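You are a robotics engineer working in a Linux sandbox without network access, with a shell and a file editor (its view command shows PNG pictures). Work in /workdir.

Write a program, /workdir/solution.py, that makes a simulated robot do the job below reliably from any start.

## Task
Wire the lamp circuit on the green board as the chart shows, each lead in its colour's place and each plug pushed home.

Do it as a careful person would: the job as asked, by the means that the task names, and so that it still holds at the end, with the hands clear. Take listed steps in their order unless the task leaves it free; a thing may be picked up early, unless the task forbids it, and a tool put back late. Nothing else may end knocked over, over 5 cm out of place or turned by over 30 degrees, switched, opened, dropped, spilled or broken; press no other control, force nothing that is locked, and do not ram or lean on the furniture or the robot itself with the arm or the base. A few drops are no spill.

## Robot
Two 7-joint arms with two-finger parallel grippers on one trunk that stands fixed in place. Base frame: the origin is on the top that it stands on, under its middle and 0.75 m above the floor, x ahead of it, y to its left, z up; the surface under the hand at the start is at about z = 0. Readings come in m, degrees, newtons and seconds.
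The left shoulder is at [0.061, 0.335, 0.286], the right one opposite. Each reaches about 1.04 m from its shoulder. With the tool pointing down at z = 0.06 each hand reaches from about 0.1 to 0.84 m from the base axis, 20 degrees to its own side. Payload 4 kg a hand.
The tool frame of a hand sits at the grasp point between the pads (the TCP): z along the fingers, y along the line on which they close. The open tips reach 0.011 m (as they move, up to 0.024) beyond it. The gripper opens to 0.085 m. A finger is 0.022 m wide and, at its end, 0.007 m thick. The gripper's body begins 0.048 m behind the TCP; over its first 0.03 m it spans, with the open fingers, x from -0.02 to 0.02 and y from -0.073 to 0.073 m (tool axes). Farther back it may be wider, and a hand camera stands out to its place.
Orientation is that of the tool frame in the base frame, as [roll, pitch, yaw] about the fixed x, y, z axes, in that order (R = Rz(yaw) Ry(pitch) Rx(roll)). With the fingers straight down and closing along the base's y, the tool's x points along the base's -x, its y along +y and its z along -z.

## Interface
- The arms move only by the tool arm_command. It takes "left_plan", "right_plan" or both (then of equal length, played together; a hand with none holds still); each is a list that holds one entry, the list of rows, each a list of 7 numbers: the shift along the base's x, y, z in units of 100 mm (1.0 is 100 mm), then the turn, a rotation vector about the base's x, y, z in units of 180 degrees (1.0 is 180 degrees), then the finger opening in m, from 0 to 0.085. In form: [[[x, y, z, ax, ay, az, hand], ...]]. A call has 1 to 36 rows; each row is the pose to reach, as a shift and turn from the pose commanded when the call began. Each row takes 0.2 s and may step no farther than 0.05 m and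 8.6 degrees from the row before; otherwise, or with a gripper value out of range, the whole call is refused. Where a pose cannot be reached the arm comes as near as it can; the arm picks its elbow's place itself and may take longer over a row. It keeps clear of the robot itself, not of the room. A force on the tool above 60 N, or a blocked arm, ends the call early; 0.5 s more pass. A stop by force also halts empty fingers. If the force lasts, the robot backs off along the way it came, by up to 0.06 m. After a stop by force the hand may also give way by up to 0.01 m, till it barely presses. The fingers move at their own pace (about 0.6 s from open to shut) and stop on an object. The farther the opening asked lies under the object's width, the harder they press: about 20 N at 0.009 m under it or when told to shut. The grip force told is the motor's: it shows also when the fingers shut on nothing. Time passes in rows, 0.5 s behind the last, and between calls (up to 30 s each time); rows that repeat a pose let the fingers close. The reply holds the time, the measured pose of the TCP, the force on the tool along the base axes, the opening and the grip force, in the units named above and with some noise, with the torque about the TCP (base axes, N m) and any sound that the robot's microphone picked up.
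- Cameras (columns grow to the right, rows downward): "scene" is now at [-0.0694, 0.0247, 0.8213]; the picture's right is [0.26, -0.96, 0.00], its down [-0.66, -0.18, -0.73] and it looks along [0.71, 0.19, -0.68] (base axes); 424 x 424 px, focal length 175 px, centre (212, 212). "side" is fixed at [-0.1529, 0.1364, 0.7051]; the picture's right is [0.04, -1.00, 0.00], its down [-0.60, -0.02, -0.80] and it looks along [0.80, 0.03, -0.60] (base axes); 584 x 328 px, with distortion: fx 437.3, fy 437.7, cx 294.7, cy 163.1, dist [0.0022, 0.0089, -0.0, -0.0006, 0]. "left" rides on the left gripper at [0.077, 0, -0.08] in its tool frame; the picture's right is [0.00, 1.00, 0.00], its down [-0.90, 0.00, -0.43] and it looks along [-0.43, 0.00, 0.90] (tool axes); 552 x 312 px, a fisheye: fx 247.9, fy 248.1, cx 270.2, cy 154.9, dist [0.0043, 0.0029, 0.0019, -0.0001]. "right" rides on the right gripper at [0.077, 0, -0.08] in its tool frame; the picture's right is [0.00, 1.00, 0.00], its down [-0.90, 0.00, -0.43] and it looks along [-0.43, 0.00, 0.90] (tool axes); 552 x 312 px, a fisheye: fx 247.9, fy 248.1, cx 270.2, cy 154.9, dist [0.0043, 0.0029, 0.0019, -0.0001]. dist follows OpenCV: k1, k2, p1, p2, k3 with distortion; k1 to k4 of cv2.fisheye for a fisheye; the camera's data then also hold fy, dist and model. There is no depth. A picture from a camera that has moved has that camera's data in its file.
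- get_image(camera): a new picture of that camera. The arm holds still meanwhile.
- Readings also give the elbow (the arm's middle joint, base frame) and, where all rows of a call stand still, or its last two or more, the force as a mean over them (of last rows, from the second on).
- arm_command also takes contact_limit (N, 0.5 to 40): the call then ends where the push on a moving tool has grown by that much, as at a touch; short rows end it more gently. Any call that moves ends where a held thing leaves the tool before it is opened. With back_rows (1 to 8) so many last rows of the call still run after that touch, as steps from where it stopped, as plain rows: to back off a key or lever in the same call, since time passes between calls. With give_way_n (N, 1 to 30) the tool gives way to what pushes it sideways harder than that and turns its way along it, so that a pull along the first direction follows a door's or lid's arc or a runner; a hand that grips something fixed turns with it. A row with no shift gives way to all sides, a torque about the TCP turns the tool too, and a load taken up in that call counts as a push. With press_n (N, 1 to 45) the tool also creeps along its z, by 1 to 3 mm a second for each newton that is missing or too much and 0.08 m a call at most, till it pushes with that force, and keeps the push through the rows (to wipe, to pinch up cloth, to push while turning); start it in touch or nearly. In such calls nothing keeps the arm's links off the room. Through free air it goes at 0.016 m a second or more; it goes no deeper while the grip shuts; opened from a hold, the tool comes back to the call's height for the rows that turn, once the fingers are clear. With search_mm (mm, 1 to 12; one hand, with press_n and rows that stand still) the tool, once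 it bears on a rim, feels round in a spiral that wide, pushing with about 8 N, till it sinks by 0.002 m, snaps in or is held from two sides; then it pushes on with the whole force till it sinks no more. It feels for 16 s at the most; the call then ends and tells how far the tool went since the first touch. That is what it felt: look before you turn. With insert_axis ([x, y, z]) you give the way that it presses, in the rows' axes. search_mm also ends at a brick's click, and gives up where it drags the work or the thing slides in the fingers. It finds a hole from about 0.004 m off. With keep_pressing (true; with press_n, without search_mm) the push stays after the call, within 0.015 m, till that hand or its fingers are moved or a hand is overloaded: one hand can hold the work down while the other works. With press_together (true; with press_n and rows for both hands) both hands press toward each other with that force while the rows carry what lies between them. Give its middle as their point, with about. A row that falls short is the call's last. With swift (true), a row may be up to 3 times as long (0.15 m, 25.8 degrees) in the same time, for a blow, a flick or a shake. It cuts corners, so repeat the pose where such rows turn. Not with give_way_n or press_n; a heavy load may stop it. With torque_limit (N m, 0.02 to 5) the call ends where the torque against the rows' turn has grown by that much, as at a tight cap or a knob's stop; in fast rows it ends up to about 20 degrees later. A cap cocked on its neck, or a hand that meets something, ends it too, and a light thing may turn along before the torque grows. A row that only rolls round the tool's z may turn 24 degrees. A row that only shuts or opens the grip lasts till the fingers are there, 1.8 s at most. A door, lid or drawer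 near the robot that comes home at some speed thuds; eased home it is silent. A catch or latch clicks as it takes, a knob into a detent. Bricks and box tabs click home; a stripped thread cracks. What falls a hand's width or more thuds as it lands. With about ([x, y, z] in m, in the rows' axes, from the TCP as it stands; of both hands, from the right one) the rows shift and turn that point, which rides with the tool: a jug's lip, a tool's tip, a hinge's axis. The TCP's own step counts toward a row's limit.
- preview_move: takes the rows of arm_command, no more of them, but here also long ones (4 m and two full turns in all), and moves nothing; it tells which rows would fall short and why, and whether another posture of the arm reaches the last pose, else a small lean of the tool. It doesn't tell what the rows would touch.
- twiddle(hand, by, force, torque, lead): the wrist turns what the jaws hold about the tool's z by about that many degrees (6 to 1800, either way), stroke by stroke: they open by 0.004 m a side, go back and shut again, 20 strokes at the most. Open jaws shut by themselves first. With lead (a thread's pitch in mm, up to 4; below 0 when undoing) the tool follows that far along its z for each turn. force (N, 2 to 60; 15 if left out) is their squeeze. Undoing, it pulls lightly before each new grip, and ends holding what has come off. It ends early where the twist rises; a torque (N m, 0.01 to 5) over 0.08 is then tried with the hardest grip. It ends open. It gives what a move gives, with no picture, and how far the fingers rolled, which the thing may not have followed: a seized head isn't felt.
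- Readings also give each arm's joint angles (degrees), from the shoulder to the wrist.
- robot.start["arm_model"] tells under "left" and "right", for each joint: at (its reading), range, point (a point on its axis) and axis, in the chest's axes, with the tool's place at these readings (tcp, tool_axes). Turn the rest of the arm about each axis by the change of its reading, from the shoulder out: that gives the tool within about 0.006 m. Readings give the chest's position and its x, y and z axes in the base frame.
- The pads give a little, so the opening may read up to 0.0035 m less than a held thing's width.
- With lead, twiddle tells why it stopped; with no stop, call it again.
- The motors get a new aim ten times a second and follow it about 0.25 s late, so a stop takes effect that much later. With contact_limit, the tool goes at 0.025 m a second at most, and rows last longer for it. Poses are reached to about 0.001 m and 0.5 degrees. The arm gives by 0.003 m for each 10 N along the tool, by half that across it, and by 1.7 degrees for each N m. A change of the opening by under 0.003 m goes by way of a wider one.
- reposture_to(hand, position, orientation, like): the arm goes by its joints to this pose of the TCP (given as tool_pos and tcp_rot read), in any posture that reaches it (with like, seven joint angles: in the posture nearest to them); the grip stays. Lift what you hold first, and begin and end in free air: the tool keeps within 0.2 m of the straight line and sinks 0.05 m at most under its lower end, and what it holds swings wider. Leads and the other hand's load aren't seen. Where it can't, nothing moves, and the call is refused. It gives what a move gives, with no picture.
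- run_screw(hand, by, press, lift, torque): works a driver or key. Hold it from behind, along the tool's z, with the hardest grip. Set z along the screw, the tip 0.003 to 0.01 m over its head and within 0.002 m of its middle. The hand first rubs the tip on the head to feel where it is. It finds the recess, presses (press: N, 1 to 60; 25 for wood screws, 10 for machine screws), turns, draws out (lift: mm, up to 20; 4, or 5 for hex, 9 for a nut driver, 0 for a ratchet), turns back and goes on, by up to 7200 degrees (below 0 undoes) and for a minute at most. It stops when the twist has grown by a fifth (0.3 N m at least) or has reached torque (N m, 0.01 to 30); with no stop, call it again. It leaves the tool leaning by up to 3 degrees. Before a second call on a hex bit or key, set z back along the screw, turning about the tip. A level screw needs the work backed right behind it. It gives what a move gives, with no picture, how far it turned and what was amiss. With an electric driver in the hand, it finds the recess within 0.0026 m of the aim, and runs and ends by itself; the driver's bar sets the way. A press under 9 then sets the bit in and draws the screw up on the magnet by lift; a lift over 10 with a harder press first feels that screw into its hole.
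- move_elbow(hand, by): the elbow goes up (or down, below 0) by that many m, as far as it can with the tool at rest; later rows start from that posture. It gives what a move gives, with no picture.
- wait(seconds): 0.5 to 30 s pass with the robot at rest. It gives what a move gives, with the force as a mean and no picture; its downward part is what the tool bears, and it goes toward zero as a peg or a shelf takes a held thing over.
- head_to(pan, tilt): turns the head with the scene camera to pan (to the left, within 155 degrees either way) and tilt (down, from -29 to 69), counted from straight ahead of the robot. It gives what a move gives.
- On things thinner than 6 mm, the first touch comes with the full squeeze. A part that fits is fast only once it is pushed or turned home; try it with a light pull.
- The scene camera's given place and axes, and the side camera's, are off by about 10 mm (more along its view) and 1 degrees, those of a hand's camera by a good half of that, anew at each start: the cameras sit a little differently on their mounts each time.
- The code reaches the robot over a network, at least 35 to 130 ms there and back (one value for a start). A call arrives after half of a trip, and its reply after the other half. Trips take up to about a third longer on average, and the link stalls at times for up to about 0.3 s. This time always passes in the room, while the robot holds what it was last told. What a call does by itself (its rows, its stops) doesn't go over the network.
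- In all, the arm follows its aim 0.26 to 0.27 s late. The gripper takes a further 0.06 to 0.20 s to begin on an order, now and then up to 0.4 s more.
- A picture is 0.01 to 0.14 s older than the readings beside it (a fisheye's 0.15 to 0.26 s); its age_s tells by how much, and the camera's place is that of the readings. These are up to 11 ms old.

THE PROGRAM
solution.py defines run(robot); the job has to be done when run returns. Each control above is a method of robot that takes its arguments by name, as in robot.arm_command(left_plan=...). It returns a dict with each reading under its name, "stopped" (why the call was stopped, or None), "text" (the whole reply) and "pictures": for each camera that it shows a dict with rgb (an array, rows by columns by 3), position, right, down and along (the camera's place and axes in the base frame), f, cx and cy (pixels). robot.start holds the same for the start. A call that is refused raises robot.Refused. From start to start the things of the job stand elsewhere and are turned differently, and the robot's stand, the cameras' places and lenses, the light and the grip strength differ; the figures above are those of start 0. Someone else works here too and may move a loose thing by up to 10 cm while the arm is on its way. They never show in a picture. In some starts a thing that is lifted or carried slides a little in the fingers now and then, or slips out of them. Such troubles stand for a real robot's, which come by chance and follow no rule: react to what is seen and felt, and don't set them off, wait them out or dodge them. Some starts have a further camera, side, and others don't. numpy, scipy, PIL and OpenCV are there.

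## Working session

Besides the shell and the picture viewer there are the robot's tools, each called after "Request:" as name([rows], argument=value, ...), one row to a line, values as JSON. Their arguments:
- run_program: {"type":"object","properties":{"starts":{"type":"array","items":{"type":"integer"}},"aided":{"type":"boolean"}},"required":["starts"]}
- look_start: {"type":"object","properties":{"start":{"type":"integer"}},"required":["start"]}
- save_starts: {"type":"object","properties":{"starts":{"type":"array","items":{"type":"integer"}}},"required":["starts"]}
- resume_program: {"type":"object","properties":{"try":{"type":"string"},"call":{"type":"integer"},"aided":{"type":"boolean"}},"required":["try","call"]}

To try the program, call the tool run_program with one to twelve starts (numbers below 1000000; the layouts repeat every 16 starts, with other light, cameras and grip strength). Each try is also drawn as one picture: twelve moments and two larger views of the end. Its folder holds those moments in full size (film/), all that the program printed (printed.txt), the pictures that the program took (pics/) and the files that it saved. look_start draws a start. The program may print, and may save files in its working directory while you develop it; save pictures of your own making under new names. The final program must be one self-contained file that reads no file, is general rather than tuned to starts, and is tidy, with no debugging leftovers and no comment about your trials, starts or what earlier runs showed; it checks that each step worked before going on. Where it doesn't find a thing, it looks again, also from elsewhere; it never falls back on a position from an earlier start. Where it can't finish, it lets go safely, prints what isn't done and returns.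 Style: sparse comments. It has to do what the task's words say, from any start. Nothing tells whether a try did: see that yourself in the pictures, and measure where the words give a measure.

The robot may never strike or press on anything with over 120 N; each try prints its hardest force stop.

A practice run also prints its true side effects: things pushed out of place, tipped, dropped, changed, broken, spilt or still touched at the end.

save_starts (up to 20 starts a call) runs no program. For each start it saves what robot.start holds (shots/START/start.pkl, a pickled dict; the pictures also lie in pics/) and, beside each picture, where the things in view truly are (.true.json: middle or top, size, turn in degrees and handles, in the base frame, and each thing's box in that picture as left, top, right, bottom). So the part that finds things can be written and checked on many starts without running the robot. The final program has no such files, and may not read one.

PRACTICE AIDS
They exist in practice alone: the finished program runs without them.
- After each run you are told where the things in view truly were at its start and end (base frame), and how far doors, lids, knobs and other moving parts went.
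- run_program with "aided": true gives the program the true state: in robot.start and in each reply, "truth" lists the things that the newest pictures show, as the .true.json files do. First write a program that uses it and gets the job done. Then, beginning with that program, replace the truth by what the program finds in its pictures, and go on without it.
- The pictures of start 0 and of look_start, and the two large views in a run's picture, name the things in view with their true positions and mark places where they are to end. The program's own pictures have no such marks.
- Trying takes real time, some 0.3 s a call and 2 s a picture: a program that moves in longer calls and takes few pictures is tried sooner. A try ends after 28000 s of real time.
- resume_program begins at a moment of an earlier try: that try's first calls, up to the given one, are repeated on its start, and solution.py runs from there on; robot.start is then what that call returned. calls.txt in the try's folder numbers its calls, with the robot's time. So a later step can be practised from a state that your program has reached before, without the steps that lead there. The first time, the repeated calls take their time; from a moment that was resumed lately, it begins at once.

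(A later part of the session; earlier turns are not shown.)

```bash
cd /workdir && sed -n 1,420p src/e_job.py
```

```text
# ---------------------------------------------------------------- the job

GRIP_BACK = 0.021
PLUG_TURN = -95.0
# Where to feel for a hole, ahead and across from the aim; the hand's camera judges distance less well than direction.
POKES = sorted(((0.0013 * i - 0.0005, 0.0015 * (j + i % 2 / 2)) for i in range(-4, 5) for j in range(-2, 3)),
               key=lambda spot: np.hypot(spot[0] + 0.0005, 1.7 * spot[1]))[:21]


def box_distance(points, low, high):
    q = np.maximum(np.asarray(low) - points, points - np.asarray(high))
    return np.linalg.norm(np.maximum(q, 0), axis=-1) + np.minimum(q.max(-1), 0)


def grasp_pose(plug, lean, skew=0.0, aside=0.0, depth=0.0056):
    """Place and angles of a hand that leans back over the wire by lean, its finger corners depth under the axis."""
    angles = (working_turn(azimuth(plug.axis) + skew), lean - plug.dip)
    corner = plug.at(GRIP_BACK) - depth * plug.R[:, 0] + aside * plug.R[:, 1]
    place = corner - attitude(*angles) @ FINGER_CORNER
    lowest = Frame(place, attitude(*angles)).out(gripper_points(0.02))[:, 2].min()
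    return place + max(0.0, 0.0008 - lowest) * UP, angles


class Job:
    def __init__(self, robot):
        self.robot = robot
        self.hand = Hand(robot, "left")
        self.board = self.chart = self.held = self.lay_pose = None
        self.wiring, self.lying, self.caught = {}, {}, {}
        self.filled, self.snapped, self.home, self.checked = set(), set(), set(), set()
        self.side = PLUG_TURN
        self.mistaken = []
        self.room = BOARD_HALF[0] + 0.1

    def socket(self, name):
        return self.board.out([*SOCKETS[name], 0])

    def front_corner(self, end):
        return self.board.out([end * BOARD_HALF[0], -BOARD_HALF[1], -BOARD_TOP])

    def clearance(self, points, but=None):
        """How far points keep from the board, the chart and the plugs."""
        local = self.board.into(points)
        gaps = [box_distance(local, [*-BOARD_HALF, -1], [*BOARD_HALF, 0])]
        gaps += [box_distance(local, [x - a, y - b, -1], [x + a, y + b, h]) for x, y, a, b, h in PARTS]
        for x, y in (SOCKETS[name] for name in self.filled):
            gaps.append(box_distance(local, [x, y, -1], [x, y, SLEEVE]) - PLUG_R)
        for plug in (plug for plugs in self.lying.values() for plug in plugs):
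            if but is None or np.linalg.norm(plug.middle - but.middle) > 0.015:
                gaps.append(box_distance(plug.into(points), [0, 0, -BODY], [0, 0, 0]) - PLUG_R + 0.003)
        if self.chart is not None:
            gaps.append(box_distance(self.chart.into(points), [-CHART_HALF, -0.175, -CHART_DEPTH], [CHART_HALF, 0.14, 0]) - 0.01)
        return np.min(gaps + [self.room - local[..., 0]], axis=0).min(-1)

    def within_room(self, place, angles):
        """The pose, drawn back to where the table is known to be free: a wall may stand beyond the lamp's end."""
        farthest = self.board.into(Frame(place, attitude(*angles)).out(gripper_points(0.04)))[:, 0].max()
        return place - max(0.0, farthest + 0.02 - self.room) * self.board.R[:, 0], angles

    # ---- looking

    def vantage(self, local, turn, tilt):
        """A pose over the board, drawn towards the shoulder as far as the reach asks."""
        place, angles = self.board.out(local), (working_turn(self.board.yaw + turn), tilt)
        for _ in range(20):
            if self.hand.reaches(place, angles):
                break
            place = place + 0.012 * unit((self.hand.shoulder - place) * [1, 1, 0]) * np.sign(
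                np.linalg.norm((self.hand.shoulder - place)[:2]) - 0.4)
        return place, angles

    def rise_to(self, place, angles, opening=0.085):
        """Up and out of the wires first, then over with the fingers down."""
        hand = self.hand
        here, (turn, tilt, _) = hand.tool.o, hand.angles
        if here[2] < 0.18:
            hand.go(self.within_room(np.r_[here[:2], 0.18], (turn, np.clip(tilt, -15, 15))))
        if not hand.go((place, angles), opening=opening):
            hand.straighten()
            hand.go((place, angles))
        hand.straighten()

    def find_board(self):
        pictures = self.robot.start["pictures"]
        sights = [spot_board(View(pictures[name]), lifts=(-0.015, 0.015)) for name in ("left", "right") if name in pictures]
        for pan, tilt in ((None, None), (30, 50), (0, 55), (60, 50), (-30, 50)):
            if max((score for score, _ in sights), default=0) > 0.45:
                break
            if pan is not None:
                self.robot.head_to(pan=pan, tilt=tilt)
            sights.append(spot_board(View(self.robot.get_image(camera="scene")["pictures"]["scene"])))
        score, guess = max(sights, key=lambda sight: sight[0])
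        if score < 0.3:
            raise Trouble("the board is not to be seen")
        self.board = Frame([*guess.o[:2], BOARD_TOP], guess.R)

    def follow_board(self, view, enough=0.5):
        """The board as this view shows it, also if it has been moved; None if it does not."""
        board, _, met = fit_board([view], self.board, self.hand.mount, False, (5, 3, 2, 2))
        if met < enough:
            score, guess = spot_board(view, self.board)
            if guess is None:
                return None
            board, _, met = fit_board([view], guess, self.hand.mount, False, (10, 6, 3, 2, 2))
        note("board", board.o, board.yaw, met)
        return board if met >= enough else None

    def survey(self):
        """See the board from all round, which also tells how the hand's camera really sits."""
        hand = self.hand
        tour = [((0, -0.1, 0.26), 90, 5), ((0.1, -0.1, 0.19), 0, 8), ((0, -0.13, 0.15), -90, 5), ((0.03, -0.15, 0.12), -150, -8)]
        for _ in range(3):
            views, boards = [], []
            for stop in tour:
                hand.go(self.vantage(*stop), opening=0.085)
                view = hand.look()
                score, guess = spot_board(view, self.board, np.arange(-0.036, 0.037, 0.012))
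                if score < 0.35:
                    score, guess = spot_board(view, lifts=(-0.02, 0, 0.02))
                if score >= 0.35:
                    views.append(view)
                    boards.append(guess)
                    self.board = Frame([*guess.o[:2], BOARD_TOP], guess.R)
            if len(views) >= 3:
                board, mount, met = fit_board(views, *guess_mount(views, boards), True, (12, 8, 5, 3, 2, 2))
                each = [fit_board([view], board, mount, False, (3, 2)) for view in views]
                note("survey", board.o, board.yaw, mount, met, [(np.round((b.o - board.o) * 1e3, 2), round(m, 2)) for b, _, m in each])
                if all(m > 0.5 and np.linalg.norm(b.o - board.o) < 0.001 for b, _, m in each):
                    self.board, hand.mount = board, mount
                    return
            tour.reverse()
        raise Trouble("the board could not be measured")

    def read_chart(self):
        dots = {}
        for x, z, tilt in ((0, 0.25, -24), (-0.08, 0.22, -30), (0.08, 0.22, -30), (-0.16, 0.27, -22), (0.16, 0.27, -22), (0, 0.3, -12)):
            self.hand.go(self.vantage((x, -0.06, z), -90, tilt), opening=0.085)
            view = self.hand.look()
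            drawing = spot_chart(view, self.board)
            if drawing is None:
                continue
            self.chart = drawing
            dots.update(read_dots(view, drawing))
            note("chart", drawing.o, dots)
            if sorted(dots.values()) == sorted(2 * COLOURS):
                self.wiring = dots
                return
        raise Trouble("the chart could not be read")

    def is_loose(self, view, plug):
        """False for what only looks like a lying plug: print, parts of the board, and plugs in sockets."""
        ray = at_height(view, plug.middle, np.arange(PLUG_R, 0.3, 0.004))
        local = self.board.into(ray)
        columns = [(*SOCKETS[name], SLEEVE + 0.01) for name in self.filled] + [(*PARTS[2][:2], PARTS[2][4])]
        if any(box_distance(local, [x, y, 0], [x, y, h]).min() < 0.01 for x, y, h in columns):
            return False
        if self.chart is not None:
            if box_distance(self.chart.into(ray), [-CHART_HALF, -0.165, -0.1], [CHART_HALF, 0.14, 0]).min() < 0.002:
                return False
        over_board = (abs(self.board.into(at_height(view, plug.middle, BOARD_TOP))[:2]) < BOARD_HALF).all()
        return over_board == (plug.middle[2] > BOARD_TOP)

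    def loose_plugs(self, view, colour, centre, half_x, half_y):
        """The loose plugs of a colour round a centre, the surest first."""
        found = [sight for z in (PLUG_R, BOARD_TOP + PLUG_R)
                 for sight in spot_plugs(view, colour, Frame([*centre[:2], z], self.board.R), half_x, half_y)]
        plugs = []
        for score, plug in sorted(found, key=lambda sight: -sight[0]):
            if score > 0.62 and self.is_loose(view, plug) and all(
                    np.linalg.norm(plug.middle - other.at(BODY * 0.8)) > 0.03 for other in plugs):
                note("  seen", colour, round(score, 2), self.board.into(plug.middle).round(3), round(wrap(azimuth(plug.axis) - self.board.yaw)))
                plugs.append(plug)
        return plugs

    def open_sockets(self, colour):
        return [name for name in SOCKETS if self.wiring[name] == colour and name not in self.filled]

    def overview(self, wanted):
        """Find the board and the loose plugs; looks from further places until one of the wanted colour shows."""
        for stop in (((0, -0.17, 0.28), -90, 3), ((-0.18, -0.1, 0.22), -100, 0), ((0.16, -0.08, 0.2), -80, 0),
                     ((0, -0.02, 0.24), -90, 0), ((0, -0.2, 0.2), -170, 0), ((0.05, -0.18, 0.22), 0, 5)):
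            self.rise_to(*self.vantage(*stop))
            view = self.hand.look()
            board = self.follow_board(view)
            if board is None:
                continue
            self.board = board
            for colour in COLOURS:
                plugs = self.loose_plugs(view, colour, board.out([0, -0.12, 0]), 0.5, 0.32) if self.open_sockets(colour) else []
                plugs = [p for p in plugs if all(np.linalg.norm(p.middle - m) > 0.015 for m in self.mistaken)]
                self.lying[colour] = plugs[:len(self.open_sockets(colour))]
                self.room = max([self.room] + [board.into(plug.middle)[0] + 0.065 for plug in self.lying[colour]])
                if len(self.lying[colour]) == 2:
                    wire = board.into(np.linspace(*(plug.at(SLEEVE) for plug in self.lying[colour]), 80))[:, :2]
                    gaps = box_distance(wire, -BOARD_HALF, BOARD_HALF)
                    if gaps.min() < 0.02:
                        self.caught[colour] = np.sign(wire[gaps.argmin(), 0])
            if self.lying[wanted]:
                return
        self.mistaken = []
        raise Trouble(f"no loose {wanted} plug is to be seen")

    # ---- picking up

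    def plan_grasp(self, plug, crowded=False):
        """The best grasp from which the plug can be set upright: cost, place, angles, opening; None if there is none."""
        best = None
        for lean in (50, 45, 40, 55):
            for skew in (0, 8, -8, 16, -16, 24, -24):
                for opening, aside in ((0.03, 0), (0.023, 0), (0.026, 0.003), (0.026, -0.003)):
                    cost = abs(lean - 50) / 10 + abs(skew) / 8 + (opening < 0.03) * (-0.3 if crowded else 0.3) + abs(aside) * 150
                    if best is not None and cost > best[0]:
                        continue
                    place, angles = grasp_pose(plug, lean, skew, aside, 0.0026 if crowded else 0.0056)
                    if not (self.hand.reaches(place, angles) and self.hand.reaches(place + 0.06 * UP, angles)):
                        continue
                    gap = self.clearance(Frame(place, attitude(*angles)).out(gripper_points(opening)), plug)
                    gap += 0.005 * (plug.middle[2] > BOARD_TOP)
                    cost += max(0.0, 0.005 - gap) * 600
                    if gap > 0.0005 and (best is None or cost < best[0]):
                        best = (cost, place, angles, opening)
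        return best

    def choose(self, colour):
        """Which plug to take and its socket, so that the lead's other end is dragged least."""
        plugs, sockets = self.lying[colour], self.open_sockets(colour)
        options = []
        for plug in plugs:
            grasp = self.plan_grasp(plug)
            for name in sockets:
                cost = 0.5 if grasp is None else 0.005 * grasp[0]
                cost += 0.5 * np.linalg.norm(plug.middle - self.socket(name))
                if colour in self.caught:
                    cost += 3 * np.linalg.norm(plug.middle - self.front_corner(self.caught[colour]))
                for other, rest in ((o, r) for o in plugs for r in sockets if o is not plug and r != name):
                    cost += 0.5 * np.linalg.norm(other.middle - self.socket(rest))
                    cost += 0.5 * abs(np.linalg.norm(other.middle - self.socket(name)) - 0.27)
                options.append((cost, plug, name))
        return min(options, key=lambda option: option[0])[1:]

    def close_view(self, plug, eyes):
        """Look at a plug, ahead of the fingers, from the first of these (aside, height) that the arm can take."""
        hand = self.hand
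        turn = working_turn(azimuth(plug.axis))
        for angles in ((turn, 28), (turn, 14), (np.clip(turn, -150, 100), 5), (PLUG_TURN, 5)):
            for aside, height in eyes:
                eye = plug.middle + aside * plug.R[:, 1] + height * (UP - np.tan(np.radians(angles[1] - 19)) * heading(angles[0]))
                place = eye - attitude(*angles) @ CAMERA_AT
                points = Frame(place, attitude(*angles)).out(gripper_points(0.04))
                if hand.reaches(place, angles) and self.clearance(points) > 0.015:
                    stops = [(place, angles)]
                    if abs(angles[0] - hand.angles[0]) > 25:
                        upright = next((p for p in (place, (place + hand.tool.o) / 2) if hand.reaches(p, (angles[0], 5))), hand.tool.o)
                        stops.insert(0, self.within_room(np.r_[upright[:2], max(upright[2], 0.2)], (angles[0], 5)))
                    hand.must_go(*stops, opening=0.04)
                    return hand.look()
        raise Trouble("the plug is out of reach")

    def measure(self, colour, rough):
        """The pose of a loose plug from two close views, and whether another lead lies against it."""
        out = np.sign(rough.R[:, 1] @ -self.board.R[:, 1]) or 1.0
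        first = self.close_view(rough, [(0.11 * out, 0.2), (0.07 * out, 0.21), (-0.09 * out, 0.23), (0.05 * out, 0.25)])
        plugs = self.loose_plugs(first, colour, rough.middle, 0.14, 0.14)
        if not plugs:
            self.mistaken.append(rough.middle)
            raise Trouble(f"the {colour} plug is not where it seemed to be")
        seen = min(plugs, key=lambda plug: np.linalg.norm(plug.middle - rough.middle) + 0.03 * plugs.index(plug))
        side = np.sign((first.camera.o - seen.middle) @ seen.R[:, 1])
        second = self.close_view(seen, [(-0.05 * side, 0.18), (-0.05 * side, 0.21), (-0.02 * side, 0.2), (-0.04 * side, 0.25)])
        score, plug = cross_bearings(first, second, colour, seen)
        plug, met = fit_plug([first, second], colour, plug, [0.003, 0.003, 0.005, 0.1, 0.1])
        note("measured", round(score, 2), round(met, 2), plug.at(0.0135), plug.dip, truth=colour)
        if score < 0.6 or met < 0.6:
            self.mistaken.append(rough.middle)
            raise Trouble(f"two views of the {colour} plug do not agree")
        rest = PLUG_R + BODY / 2 * abs(plug.axis[2])
        if plug.middle[2] < rest + 0.002:
            axis = plug.axis if abs(plug.dip) > 3 else heading(azimuth(plug.axis))
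            plug = Plug.pointing(np.r_[plug.middle[:2], PLUG_R + BODY / 2 * abs(axis[2])] + BODY / 2 * axis, axis)
        beside = np.array([plug.at(back) + side * aside * plug.R[:, 1] - 0.0045 * UP for back in np.arange(0.012, 0.034, 0.003)
                           for side in (-1, 1) for aside in np.arange(0.006, 0.025, 0.002)])
        crowded = any((second.sample(second.share(other), beside) > 0.5).sum() > 1 for other in COLOURS if other != colour)
        return Plug.pointing(plug.o, plug.axis), crowded

    def pick(self, colour, rough):
        hand = self.hand
        plug, crowded = self.measure(colour, rough)
        self.lying[colour] = [other for other in self.lying[colour] if other is not rough]
        grasp = self.plan_grasp(plug, crowded)
        if grasp is None:
            self.shift(colour, plug)
            raise Trouble(f"the {colour} plug lay awkwardly")
        _, place, angles, opening = grasp
        note("grasp", grasp, crowded)
        hand.must_go((place + 0.05 * UP, angles), opening=opening)
        hand.must_go((place + 0.018 * UP, angles), pace=0.5)
        view = hand.look()
        again, met = fit_plug([view], colour, plug, [0.0001, 0.003, 0.003, 0.1, 0.002])
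        note("again", (again.o - plug.o) * 1e3, met)
        if met < 0.55 or np.linalg.norm(again.middle - plug.middle) > 0.004:
            raise Trouble(f"the {colour} plug has moved")
        hand.slide_to(place + (again.middle - plug.middle) * [1, 1, 0], step=0.004)
        if hand.force[2] > 2 or hand.reply["stopped"]:
            hand.slide_to(hand.tool.o + 0.0005 * UP)
        width = hand.grip(0.0)
        self.held = again.inside(hand.tool)
        centre = self.held.at(GRIP_BACK) * [1, 0, 1]
        axis = unit(self.held.axis * [1, 0, 1])
        self.held = Plug.pointing(centre + GRIP_BACK * axis, axis, np.array([0.0, 1.0, 0.0]))
        self.lay_pose = hand.tool.o, hand.angles
        if not 0.0105 < width < 0.0148:
            raise Trouble(f"the fingers shut to {width * 1000:.0f} mm, not on the plug alone")
        hand.slide_to(hand.tool.o + 0.03 * UP - 0.01 * heading(azimuth(plug.axis)))
        self.check_hold(colour)

    def free_spot(self, colour, near):
        """How a plug of this lead could lie in front of the board, slack and easy to take."""
        ends = [self.socket(name) for name in self.filled if self.wiring[name] == colour]
        other_end = (ends + [plug.middle for plug in self.lying[colour]] + [self.board.o])[0]
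        options = []
        for middle in self.board.out([(x, y, PLUG_R - BOARD_TOP) for x in np.linspace(-0.24, 0.18, 8) for y in (-0.15, -0.2)]):
            axis = heading(azimuth(middle - other_end))
            plug = Plug.pointing(middle + BODY / 2 * axis, axis)
            cost = abs(np.linalg.norm(middle - other_end) - 0.25) + 0.2 * np.linalg.norm(middle - near)
            options.append((cost + 4 * max(0.0, 0.045 - self.clearance(middle[None])), plug))
        plugs = [plug for _, plug in sorted(options, key=lambda option: option[0])]
        return next((plug for plug in plugs if self.plan_grasp(plug)), plugs[0])

    def shift(self, colour, plug):
        """Take a plug from above, any way round that fits, to lay it elsewhere."""
        hand, options = self.hand, []
        for skew, opening, cost in ((0, 0.024, 0), (25, 0.032, 2), (-25, 0.032, 2), (90, 0.064, 5)):
            for flip, tilt, aside in product((0, 180), (0, 15, -15), (0, 0.009, -0.009)):
                angles = (working_turn(azimuth(plug.axis) + skew + flip), tilt)
                points = gripper_points(opening) @ attitude(*angles).T
                place = plug.middle + aside * heading(angles[0]) - attitude(*angles) @ [0, 0, FINGER_CORNER[2]]
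                place[2] = max(plug.middle[2] - 0.005, 0.001) - points[:, 2].min()
                gap = self.clearance(place + points, plug) + 0.005 * (plug.middle[2] > BOARD_TOP)
                if gap > 0.0005 and hand.reaches(place, angles) and hand.reaches(place + 0.08 * UP, angles):
                    options.append((cost + abs(tilt) / 30 + abs(aside) * 80 + max(0.0, 0.005 - gap) * 600
                                    + abs(angles[0] - PLUG_TURN) / 500, place, angles, opening, skew, flip))
        if not options:
            raise Trouble(f"the {colour} plug cannot be gripped where it lies")
        _, place, (turn, tilt), opening, skew, flip = min(options, key=lambda option: option[0])
        note("shift", place, turn, tilt, opening, skew, flip)
        self.rise_to(np.r_[place[:2], 0.2], (turn, 0), opening)
        hand.must_go((place + 0.03 * UP, (turn, tilt)))
        hand.slide_to(place, step=0.004, contact_limit=5)
        if hand.grip(0.0) < 0.002:
            return
        spot = self.free_spot(colour, plug.middle)
        pointing = azimuth(plug.axis) if skew == 90 else turn + flip
        angles = (np.clip(turn + wrap(azimuth(spot.axis) - pointing), -190, 150), tilt)
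        self.held = plug.inside(hand.tool)
        self.lay_pose = spot.middle + 0.002 * UP - attitude(*angles) @ self.held.middle, angles

    def free_wire(self, colour):
        """Draw the wire out to the front, in case a corner of the board rests on it."""
        hand = self.hand
        end = self.caught.pop(colour)
        corner, outward = self.front_corner(end), self.board.R @ unit([0.3 * end, -1, 0])
        tail = self.held.at(SLEEVE)
        length = np.linalg.norm((hand.tool.out(tail) - corner)[:2])
        if length > 0.16 or self.board.into(hand.tool.o)[0] * end < BOARD_HALF[0] - 0.05:
            return
        turn, tilt, _ = hand.angles
        angles = (turn + np.clip(azimuth(outward) - turn, -45, 45), tilt)
        hand.must_go(*((corner + reach * outward + 0.025 * UP - attitude(*angles) @ tail, angles)
                       for reach in (max(0.75 * length, 0.03), length + 0.045)), contact_limit=12)
        note("freed", length, hand.force)
        self.check_hold(colour)

    def check_hold(self, colour):
        """See how the plug sits in the fingers now; gives the view."""
        hand = self.hand
        if hand.read("grip_width") < 0.009:
            self.held = None
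            raise Trouble(f"the {colour} plug slipped out")
        view = hand.look()
        plug = self.held.carried_by(hand.tool)
        score, slide = slide_plug(view, colour, plug, np.arange(-0.014, 0.0141, 0.0005))
        plug, met = fit_plug([view], colour, plug.nudged([0, 0, slide, 0, 0, 0]), [0.0001, 0.001, 0.004, 0.03, 0.002], (3, 2, 1.5))
        before, self.held = self.held, plug.inside(hand.tool)
        note("hold", round(score, 2), round(met, 2), (before.into(self.held.o) * 1e3).round(2), plug.at(0.0125), plug.dip, truth=colour)
        if score < 0.5 or met < 0.3:
            raise Trouble(f"the {colour} plug does not sit right in the fingers")
        return view

    def put_down(self):
        """Lay the held plug back where it was taken, or just open, and draw back."""
        hand = self.hand
        if self.held is not None:
            place, angles = self.lay_pose
            away = np.linalg.norm((hand.tool.o - place)[:2]) > 0.03 or abs(hand.angles[0] - angles[0]) > 20
            if away and hand.read("grip_width") > 0.002:
                here = np.r_[hand.tool.o[:2], max(0.12, hand.tool.o[2])]
                hand.go((here, hand.angles), (np.r_[(here + place)[:2] / 2, 0.12], ((hand.angles[0] + angles[0]) / 2, 0)),
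                        (np.r_[place[:2], 0.11], (angles[0], min(angles[1], 15))), (place + 0.04 * UP, angles), contact_limit=8)
            if np.linalg.norm((hand.tool.o - place)[:2]) < 0.03 and hand.read("grip_width") > 0.002:
                hand.slide_to(place + 0.002 * UP, step=0.004, contact_limit=8)
        self.held = None
        if hand.opening < 0.02:
            hand.grip(min(hand.read("grip_width") + 0.014, 0.085))
        if hand.tool.o[2] < 0.12:
            hand.slide_to(hand.tool.o - 0.04 * hand.tool.R[:, 2])

    # ---- plugging in

    def best_turn(self, name, point, tilt):
        """The side from which to bring a point of the tool to a socket, clear of the plugs round it."""
        options = []
        for turn in PLUG_TURN + np.arange(-50, 71, 5):
            home = self.socket(name) - attitude(turn, tilt) @ point
            if all(self.hand.reaches(home + z * UP + b * heading(turn), (turn, tilt)) for z, b in ((0, 0), (0.07, 0), (0.09, 0.06))):
                lane = Frame.level(*self.socket(name), turn)
                gap = min([0.05] + [box_distance(lane.into(self.socket(other)), [-0.015, 0, 0], [0.11, 0, 0])
                                    for other in self.filled - {name}])
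                options.append((abs(turn - PLUG_TURN) / 3000 - gap, turn))
        if not options:
            raise Trouble(f"socket {name} is out of reach")
```

```bash
cd /workdir && sed -n 420,900p src/e_job.py; cat src/dev.py; cat src/exp6.py
```

```text
            raise Trouble(f"socket {name} is out of reach")
        return min(options)[1]

    def upright(self, name, tip_height, back=0.0):
        """Place and angles that hold the plug upright with its tip over a socket, or back from there."""
        tilt = -np.degrees(np.arctan2(self.held.axis[0], self.held.axis[2]))
        tip = self.socket(name) + tip_height * UP + back * heading(self.side)
        return tip - attitude(self.side, tilt) @ self.held.at(-PIN), (self.side, tilt)

    def carry(self, colour, name):
        hand = self.hand
        self.side = self.best_turn(name, self.held.o, self.upright(name, 0)[1][1])
        place, angles = self.upright(name, 0.065, 0.06)
        here, turn = hand.tool.o, hand.angles[0]
        lifted = np.r_[here[:2] + 0.35 * (place - here)[:2], max(0.12, here[2])]
        nearly = np.r_[here[:2] + 0.8 * (place - here)[:2], place[2]]
        stops = [(here + 0.03 * UP, hand.angles), self.within_room(lifted, (turn, 5)), (nearly, (angles[0], -10)), (place, angles)]
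        if not hand.go(*stops, contact_limit=3.5) and hand.read("grip_width") > 0.009:
            if not hand.reply["stopped"]:
                raise Trouble("the hand fell short of the socket")
            self.caught[colour] = np.sign(hand.force @ self.board.R[:, 0])
            raise Trouble(f"the {colour} lead is held back")
        for tip_height, back in ((0.022, 0.035), (0.008, 0.0)):
            view = self.check_hold(colour)
            self.aim_at(view, name)
            hand.go(self.upright(name, tip_height, back), pace=0.5)

    def aim_at(self, view, name):
        """Bring the board's place up to date from a low view, which tells left and right better than distance."""
        board = self.follow_board(view, 0.35)
        if board is None:
            raise Trouble("the board is not where it was")
        off = board.out([*SOCKETS[name], 0]) - self.socket(name)
        across = self.hand.tool.R[:, 1]
        note("aim", (off @ across * 1e3).round(2), (off @ np.cross(UP, across) * 1e3).round(2))
        self.board = board if np.linalg.norm(off) > 0.003 else Frame(self.board.o + (off @ across) * across * [1, 1, 0], self.board.R)

    def tip(self):
        return self.hand.tool.out(self.held.at(-PIN))

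    def tip_to(self, place, **options):
        return self.hand.slide_to(place - self.hand.tool.R @ self.held.at(-PIN), **options)

    def wire_across(self, view, name):
        """Whether a wire shows where the plug's body is to sit."""
        socket = self.socket(name)
        points = socket + np.array([r * heading(a) + z * UP for r in (0.003, 0.006, 0.008)
                                    for a in range(0, 360, 10) for z in (0.002, 0.006, 0.01)])
        on_ring = np.linalg.norm(at_height(view, points, BOARD_TOP) - socket, axis=1) < RING_R + 0.003
        shares = [(view.sample(view.share(colour), points) > 0.5) & ~(on_ring & (colour == "red")) for colour in COLOURS]
        note("across", np.mean(shares, 1))
        return np.mean(shares, 1).max() > 0.025

    def clear_socket(self, colour, name):
        """Swing the plug out and back till no wire lies across the socket; gives the last view."""
        view = self.check_hold(colour)
        for aside, back in ((0.07, 0), (-0.07, 0), (0.07, -0.05), (-0.07, -0.05)):
            if not self.wire_across(view, name):
                break
            place, angles = self.upright(name, 0.06)
            out = self.within_room(place + aside * heading(self.side + 90) + back * heading(self.side), angles)
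            self.hand.go((place, angles), out, contact_limit=3)
            self.hand.go((place, angles), self.upright(name, 0.008), contact_limit=5)
            view = self.check_hold(colour)
        return view

    def enter(self, colour, name):
        """Feel the pin into the hole."""
        hand = self.hand
        self.aim_at(self.clear_socket(colour, name), name)
        for ahead, across in POKES:
            spot = self.socket(name) + ahead * heading(self.side) + across * heading(self.side + 90)
            self.tip_to(spot + 0.003 * UP)
            for _ in range(2):
                self.tip_to(spot - 0.004 * UP, step=0.001, contact_limit=3.5)
                note("poke", (round(ahead * 1e3, 1), round(across * 1e3, 1)), ((self.tip() - self.socket(name)) * 1e3).round(2), hand.force, truth=colour)
                if self.tip()[2] < BOARD_TOP - 0.002:
                    return
            hand.slide_to(hand.tool.o + 0.004 * UP)
            self.check_hold(colour)
        raise Trouble(f"the pin did not find socket {name}")

    def press(self, travel, force):
        """Push down till the plug snaps home or the force is reached; tells whether it snapped."""
        hand = self.hand
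        hand.heard = ""
        hand.slide_to(hand.tool.o - travel * UP, step=0.0012, contact_limit=force)
        note("pressed", (hand.force), hand.heard)
        if hand.force[2] > 3:
            hand.slide_to(hand.tool.o)
        return "snap" in hand.heard

    def pin_is_in(self):
        """Whether the socket holds the plug against a light push sideways."""
        hand = self.hand
        start = hand.tool.o + 0.001 * UP
        hand.slide_to(start)
        free = hand.slide_to(start + 0.005 * hand.tool.R[:, 1], step=0.0005, contact_limit=2.5)
        hand.slide_to(start)
        note("pin is in", not free)
        return not free

    def standing(self, view, name):
        """How far the plug in a socket seems to stand proud, and whether it is clearly seen to be home."""
        colour = self.wiring[name]
        front = not (colour == "red" and name in RED_RINGS)
        plug = Plug.pointing(self.socket(name), -UP, self.board.R[:, 0])
        score, slide = slide_plug(view, colour, plug, np.arange(-PIN, 0.002, 0.0005), front)
        plug, met = fit_plug([view], colour, plug.nudged([0, 0, slide, 0, 0, 0]), [0.0003, 0.0003, 0.002, 0.03, 0.03], (2, 1.5), front)
        note("stands", name, round(score, 2), round(met, 2), ((plug.o - self.socket(name)) * 1e3).round(1), truth=colour)
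        gap = plug.o[2] - BOARD_TOP
        if front:
            return gap, score > 0.65 and met > 0.55 and abs(gap) < 0.0015
        return gap, score > 0.55 and met > 0.9 and abs(gap) < 0.0023

    def let_go(self):
        hand = self.hand
        hand.grip(0.026)
        self.held = None
        hand.slide_to(hand.tool.o - 0.04 * hand.tool.R[:, 2])

    def insert(self, colour, name):
        self.enter(colour, name)
        self.snapped.discard(name)
        if self.press(self.tip()[2] - BOARD_TOP + PIN + 0.008, 15):
            self.snapped.add(name)
            self.home.add(name)
        elif self.hand.read("grip_width") > 0.004 and not self.pin_is_in():
            raise Trouble(f"the pin missed socket {name}")
        note("front", (self.tip() + PIN * UP - self.socket(name)) * 1e3)
        self.filled.add(name)
        self.let_go()

    def push_home(self, name):
        """Take the plug in a socket by its sleeve, and push on its shoulder."""
        hand = self.hand
        corner, tilt = FINGER_CORNER * [-1, 1, 1], -42
        turn = self.best_turn(name, corner + [0.018, 0, 0.02], tilt)

        def pose(height, back):
            return self.socket(name) + height * UP - attitude(turn, tilt) @ (corner + [0, 0, back]), (turn, tilt)

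        if np.linalg.norm(hand.tool.o - pose(NECK, 0.04)[0]) > 0.06:
            self.rise_to(pose(0.12, 0.08)[0], (turn, -10), 0.026)
            hand.must_go(pose(NECK, 0.09))
        hand.must_go(pose(NECK, 0.035), opening=0.026)
        view = hand.look()
        self.aim_at(view, name)
        gap, seen_home = self.standing(view, name)
        height = NECK + np.clip(gap, 0.001, 0.009)
        for _ in range(0 if seen_home else 4):
            hand.go(pose(height, 0), pace=0.4)
            width = hand.grip(0.0)
            note("neck width", width)
            if width < 0.002:
                self.filled.discard(name)
                break
            if 0.0045 < width < 0.0095:
                if self.press(height - NECK + 0.012, 20):
                    self.snapped.add(name)
                note("corner", hand.tool.out(corner)[2] - BOARD_TOP)
                seen_home = name in self.snapped and hand.tool.out(corner)[2] - BOARD_TOP < NECK + 0.004
                break
            height += 0.004 if width > 0.007 else -0.005
            hand.grip(0.026)
        self.let_go()
        if seen_home:
            self.home.add(name)
            self.checked.add(name)
            return
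        if name in self.filled:
            self.unplug(name)
        raise Trouble(f"no plug went home in socket {name}")

    def unplug(self, name):
        """Draw out a plug that will not go home, as when a wire lies under it."""
        hand, colour = self.hand, self.wiring[name]
        self.filled.discard(name)
        spot = self.free_spot(colour, self.socket(name))
        place, angles = self.lay_pose = grasp_pose(spot, 50)
        self.held = spot.inside(Frame(place, attitude(*angles)))
        self.side = self.best_turn(name, self.held.o, -40)
        place, angles = self.upright(name, 0.003 - PIN)
        note("unplug", name, self.board.into(spot.middle))
        hand.go((place - 0.04 * attitude(*angles)[:, 2], angles), opening=0.026)
        hand.go((place, angles), pace=0.4)
        if hand.grip(0.0) < 0.01 or not hand.slide_to(place + 0.025 * UP, step=0.002, contact_limit=14):
            self.filled.add(name)
            self.let_go()

    def inspect(self):
        """Look at the sockets from low down; a plug that is not seen to be home has to be felt."""
        doubtful = self.home - self.checked
        for x, turn in ((-0.18, -125), (0.05, -105), (-0.07, -105), (0.02, -140), (-0.16, -90), (0.13, -85)):
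            if not doubtful:
                break
            self.rise_to(*self.vantage((x, -0.17, 0.13), turn, -28))
            view = self.hand.look()
            self.board = self.follow_board(view) or self.board
            doubtful = {name for name in doubtful if not self.standing(view, name)[1]}
        self.home -= doubtful
        return not doubtful

    def step(self, colour):
        proud = [name for name in self.filled - self.home if self.wiring[name] == colour]
        if proud:
            note("== push", proud[0])
            return self.push_home(proud[0])
        self.overview(colour)
        plug, name = self.choose(colour)
        note("== take", colour, self.board.into(plug.middle).round(3), "to", name)
        self.pick(colour, plug)
        self.checked.clear()
        if colour in self.caught:
            self.free_wire(colour)
        self.carry(colour, name)
        self.insert(colour, name)

    def work(self):
        Hand(self.robot, "right").go((np.array([0.36, -0.33, 0.3]), (180, 0)))
        self.find_board()
        self.survey()
        self.read_chart()
        ends = {colour: [name for name in SOCKETS if self.wiring[name] == colour] for colour in COLOURS}
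        order = sorted(COLOURS, key=lambda colour: np.linalg.norm(np.subtract(*(SOCKETS[name] for name in ends[colour]))))
        failures = dict.fromkeys(order, 0)
        for _ in range(30):
            left = [colour for colour in order if not self.home.issuperset(ends[colour]) and failures[colour] < 8]
            if not left:
                if self.inspect() or max(failures.values()) >= 8:
                    break
                continue
            colour = min(left, key=lambda colour: failures[colour] // 3)
            try:
                self.step(colour)
            except (Trouble, self.robot.Refused) as trouble:
                print(f"Trying again: {trouble}.")
                failures[colour] += 1
                self.put_down()
        self.rise_to(*self.vantage((0, -0.17, 0.28), -90, 3))
        self.hand.look()


def run(robot):
    job = Job(robot)
    try:
        job.work()
    except (Trouble, robot.Refused) as trouble:
        print(f"Stopped: {trouble}.")
        job.put_down()
    missing = [name for name in SOCKETS if name not in job.home]
    print(f"Not done: no plug is home in {', '.join(missing)}." if missing else "All six plugs are home.")




import pickle, traceback
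LOG=[]; OUT=[]; ALL=[]
np.set_printoptions(precision=4,suppress=True,linewidth=200)
def say(*a): OUT.append(' '.join(str(x) for x in a))
_print=print
def print(*a): say('!!',*a); _print(*a)
class Spy:
    def __init__(s,r): s.r=r; s.start=r.start; s.Refused=r.Refused; s.last=r.start; s.n=0
    def __getattr__(s,name):
        f=getattr(s.r,name)
        def call(**kw):
            r=f(**kw); s.n+=1
            if name=='get_image':
                LOG.append((s.n,kw['camera'],{**s.last,**r},snap())); say(f'   #{s.n} pic',kw['camera'],len(LOG)-1)
            elif name!='preview_move':
                s.last=r; h='right' if 'right_plan' in kw or kw.get('hand')=='right' else 'left'
                ex={k[:40]:v for k,v in r.items() if not k.startswith(('left_','right_','chest','head','stopped')) and 'joints allow' not in k and k not in('truth','pictures','text','time')}
                a=angles_of(Rot.from_euler('xyz',r[h+'_tcp_rot'],degrees=True).as_matrix())
                say(f'   #{s.n} {r["time"]}',name[:4],h[0],{k:v for k,v in kw.items() if k in('contact_limit',)} or '',r[h+'_tool_pos'],a.round().astype(int),'F',r.get(h+'_mean force',r[h+'_wrist_force']),'w',r[h+'_grip_width'],r[h+'_finger_force'],'q',np.round(r[h+'_joint angles']).astype(int),(r['stopped'] or '')[:90],ex or '')
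            return r
        return call
JOB=[]
def snap():
    if not JOB: return None
    j=JOB[0]; f=lambda x: None if x is None else (x.o,x.R)
    return dict(mount=j.hand.mount,board=f(j.board),chart=f(j.chart),held=f(j.held),filled=set(j.filled),home=set(j.home),wiring=dict(j.wiring),room=j.room,tool=f(j.hand.tool))
def note(*a,truth=None):
    T=[(t['centre'],t.get('tilt')) for t in LOG[-1][2].get('truth',[]) if t['name']==f'{truth} plug'] if truth and LOG else ''
    say(*[round(float(x),4) if isinstance(x,(float,np.floating)) else x for x in a],T or '')
_run=run; _init=Job.__init__
def _init2(s,r): _init(s,r); JOB[:]=[s]
Job.__init__=_init2
def run(robot):
    try: _run(Spy(robot))
    except Exception: print(traceback.format_exc())
    finally:
        for e in LOG:
            p=e[2]['pictures'][e[1]]; p['rgb']=cv2.imencode('.png',p['rgb'])[1]
            e[2]['pictures']={e[1]:p}; e[2].pop('arm_model',None)
        pickle.dump(LOG,open('log.pkl','wb')); open('notes.txt','w').write('\n'.join(OUT)+'\n')

def work(self):
    Hand(self.robot, "right").go((np.array([0.36, -0.33, 0.3]), (180, 0)))
    self.find_board(); self.survey(); self.read_chart()
    real=Job.clear_socket; n=0
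    for i in range(8):
        if self.home>={'B','C'}: break
        Job.clear_socket=real if (i>=2 or MODE) else (lambda s,c,n: s.check_hold(c))
        try: self.step('yellow')
        except Trouble as t: print(t); self.put_down()
    self.inspect()
MODE=0
Job.work=work
```

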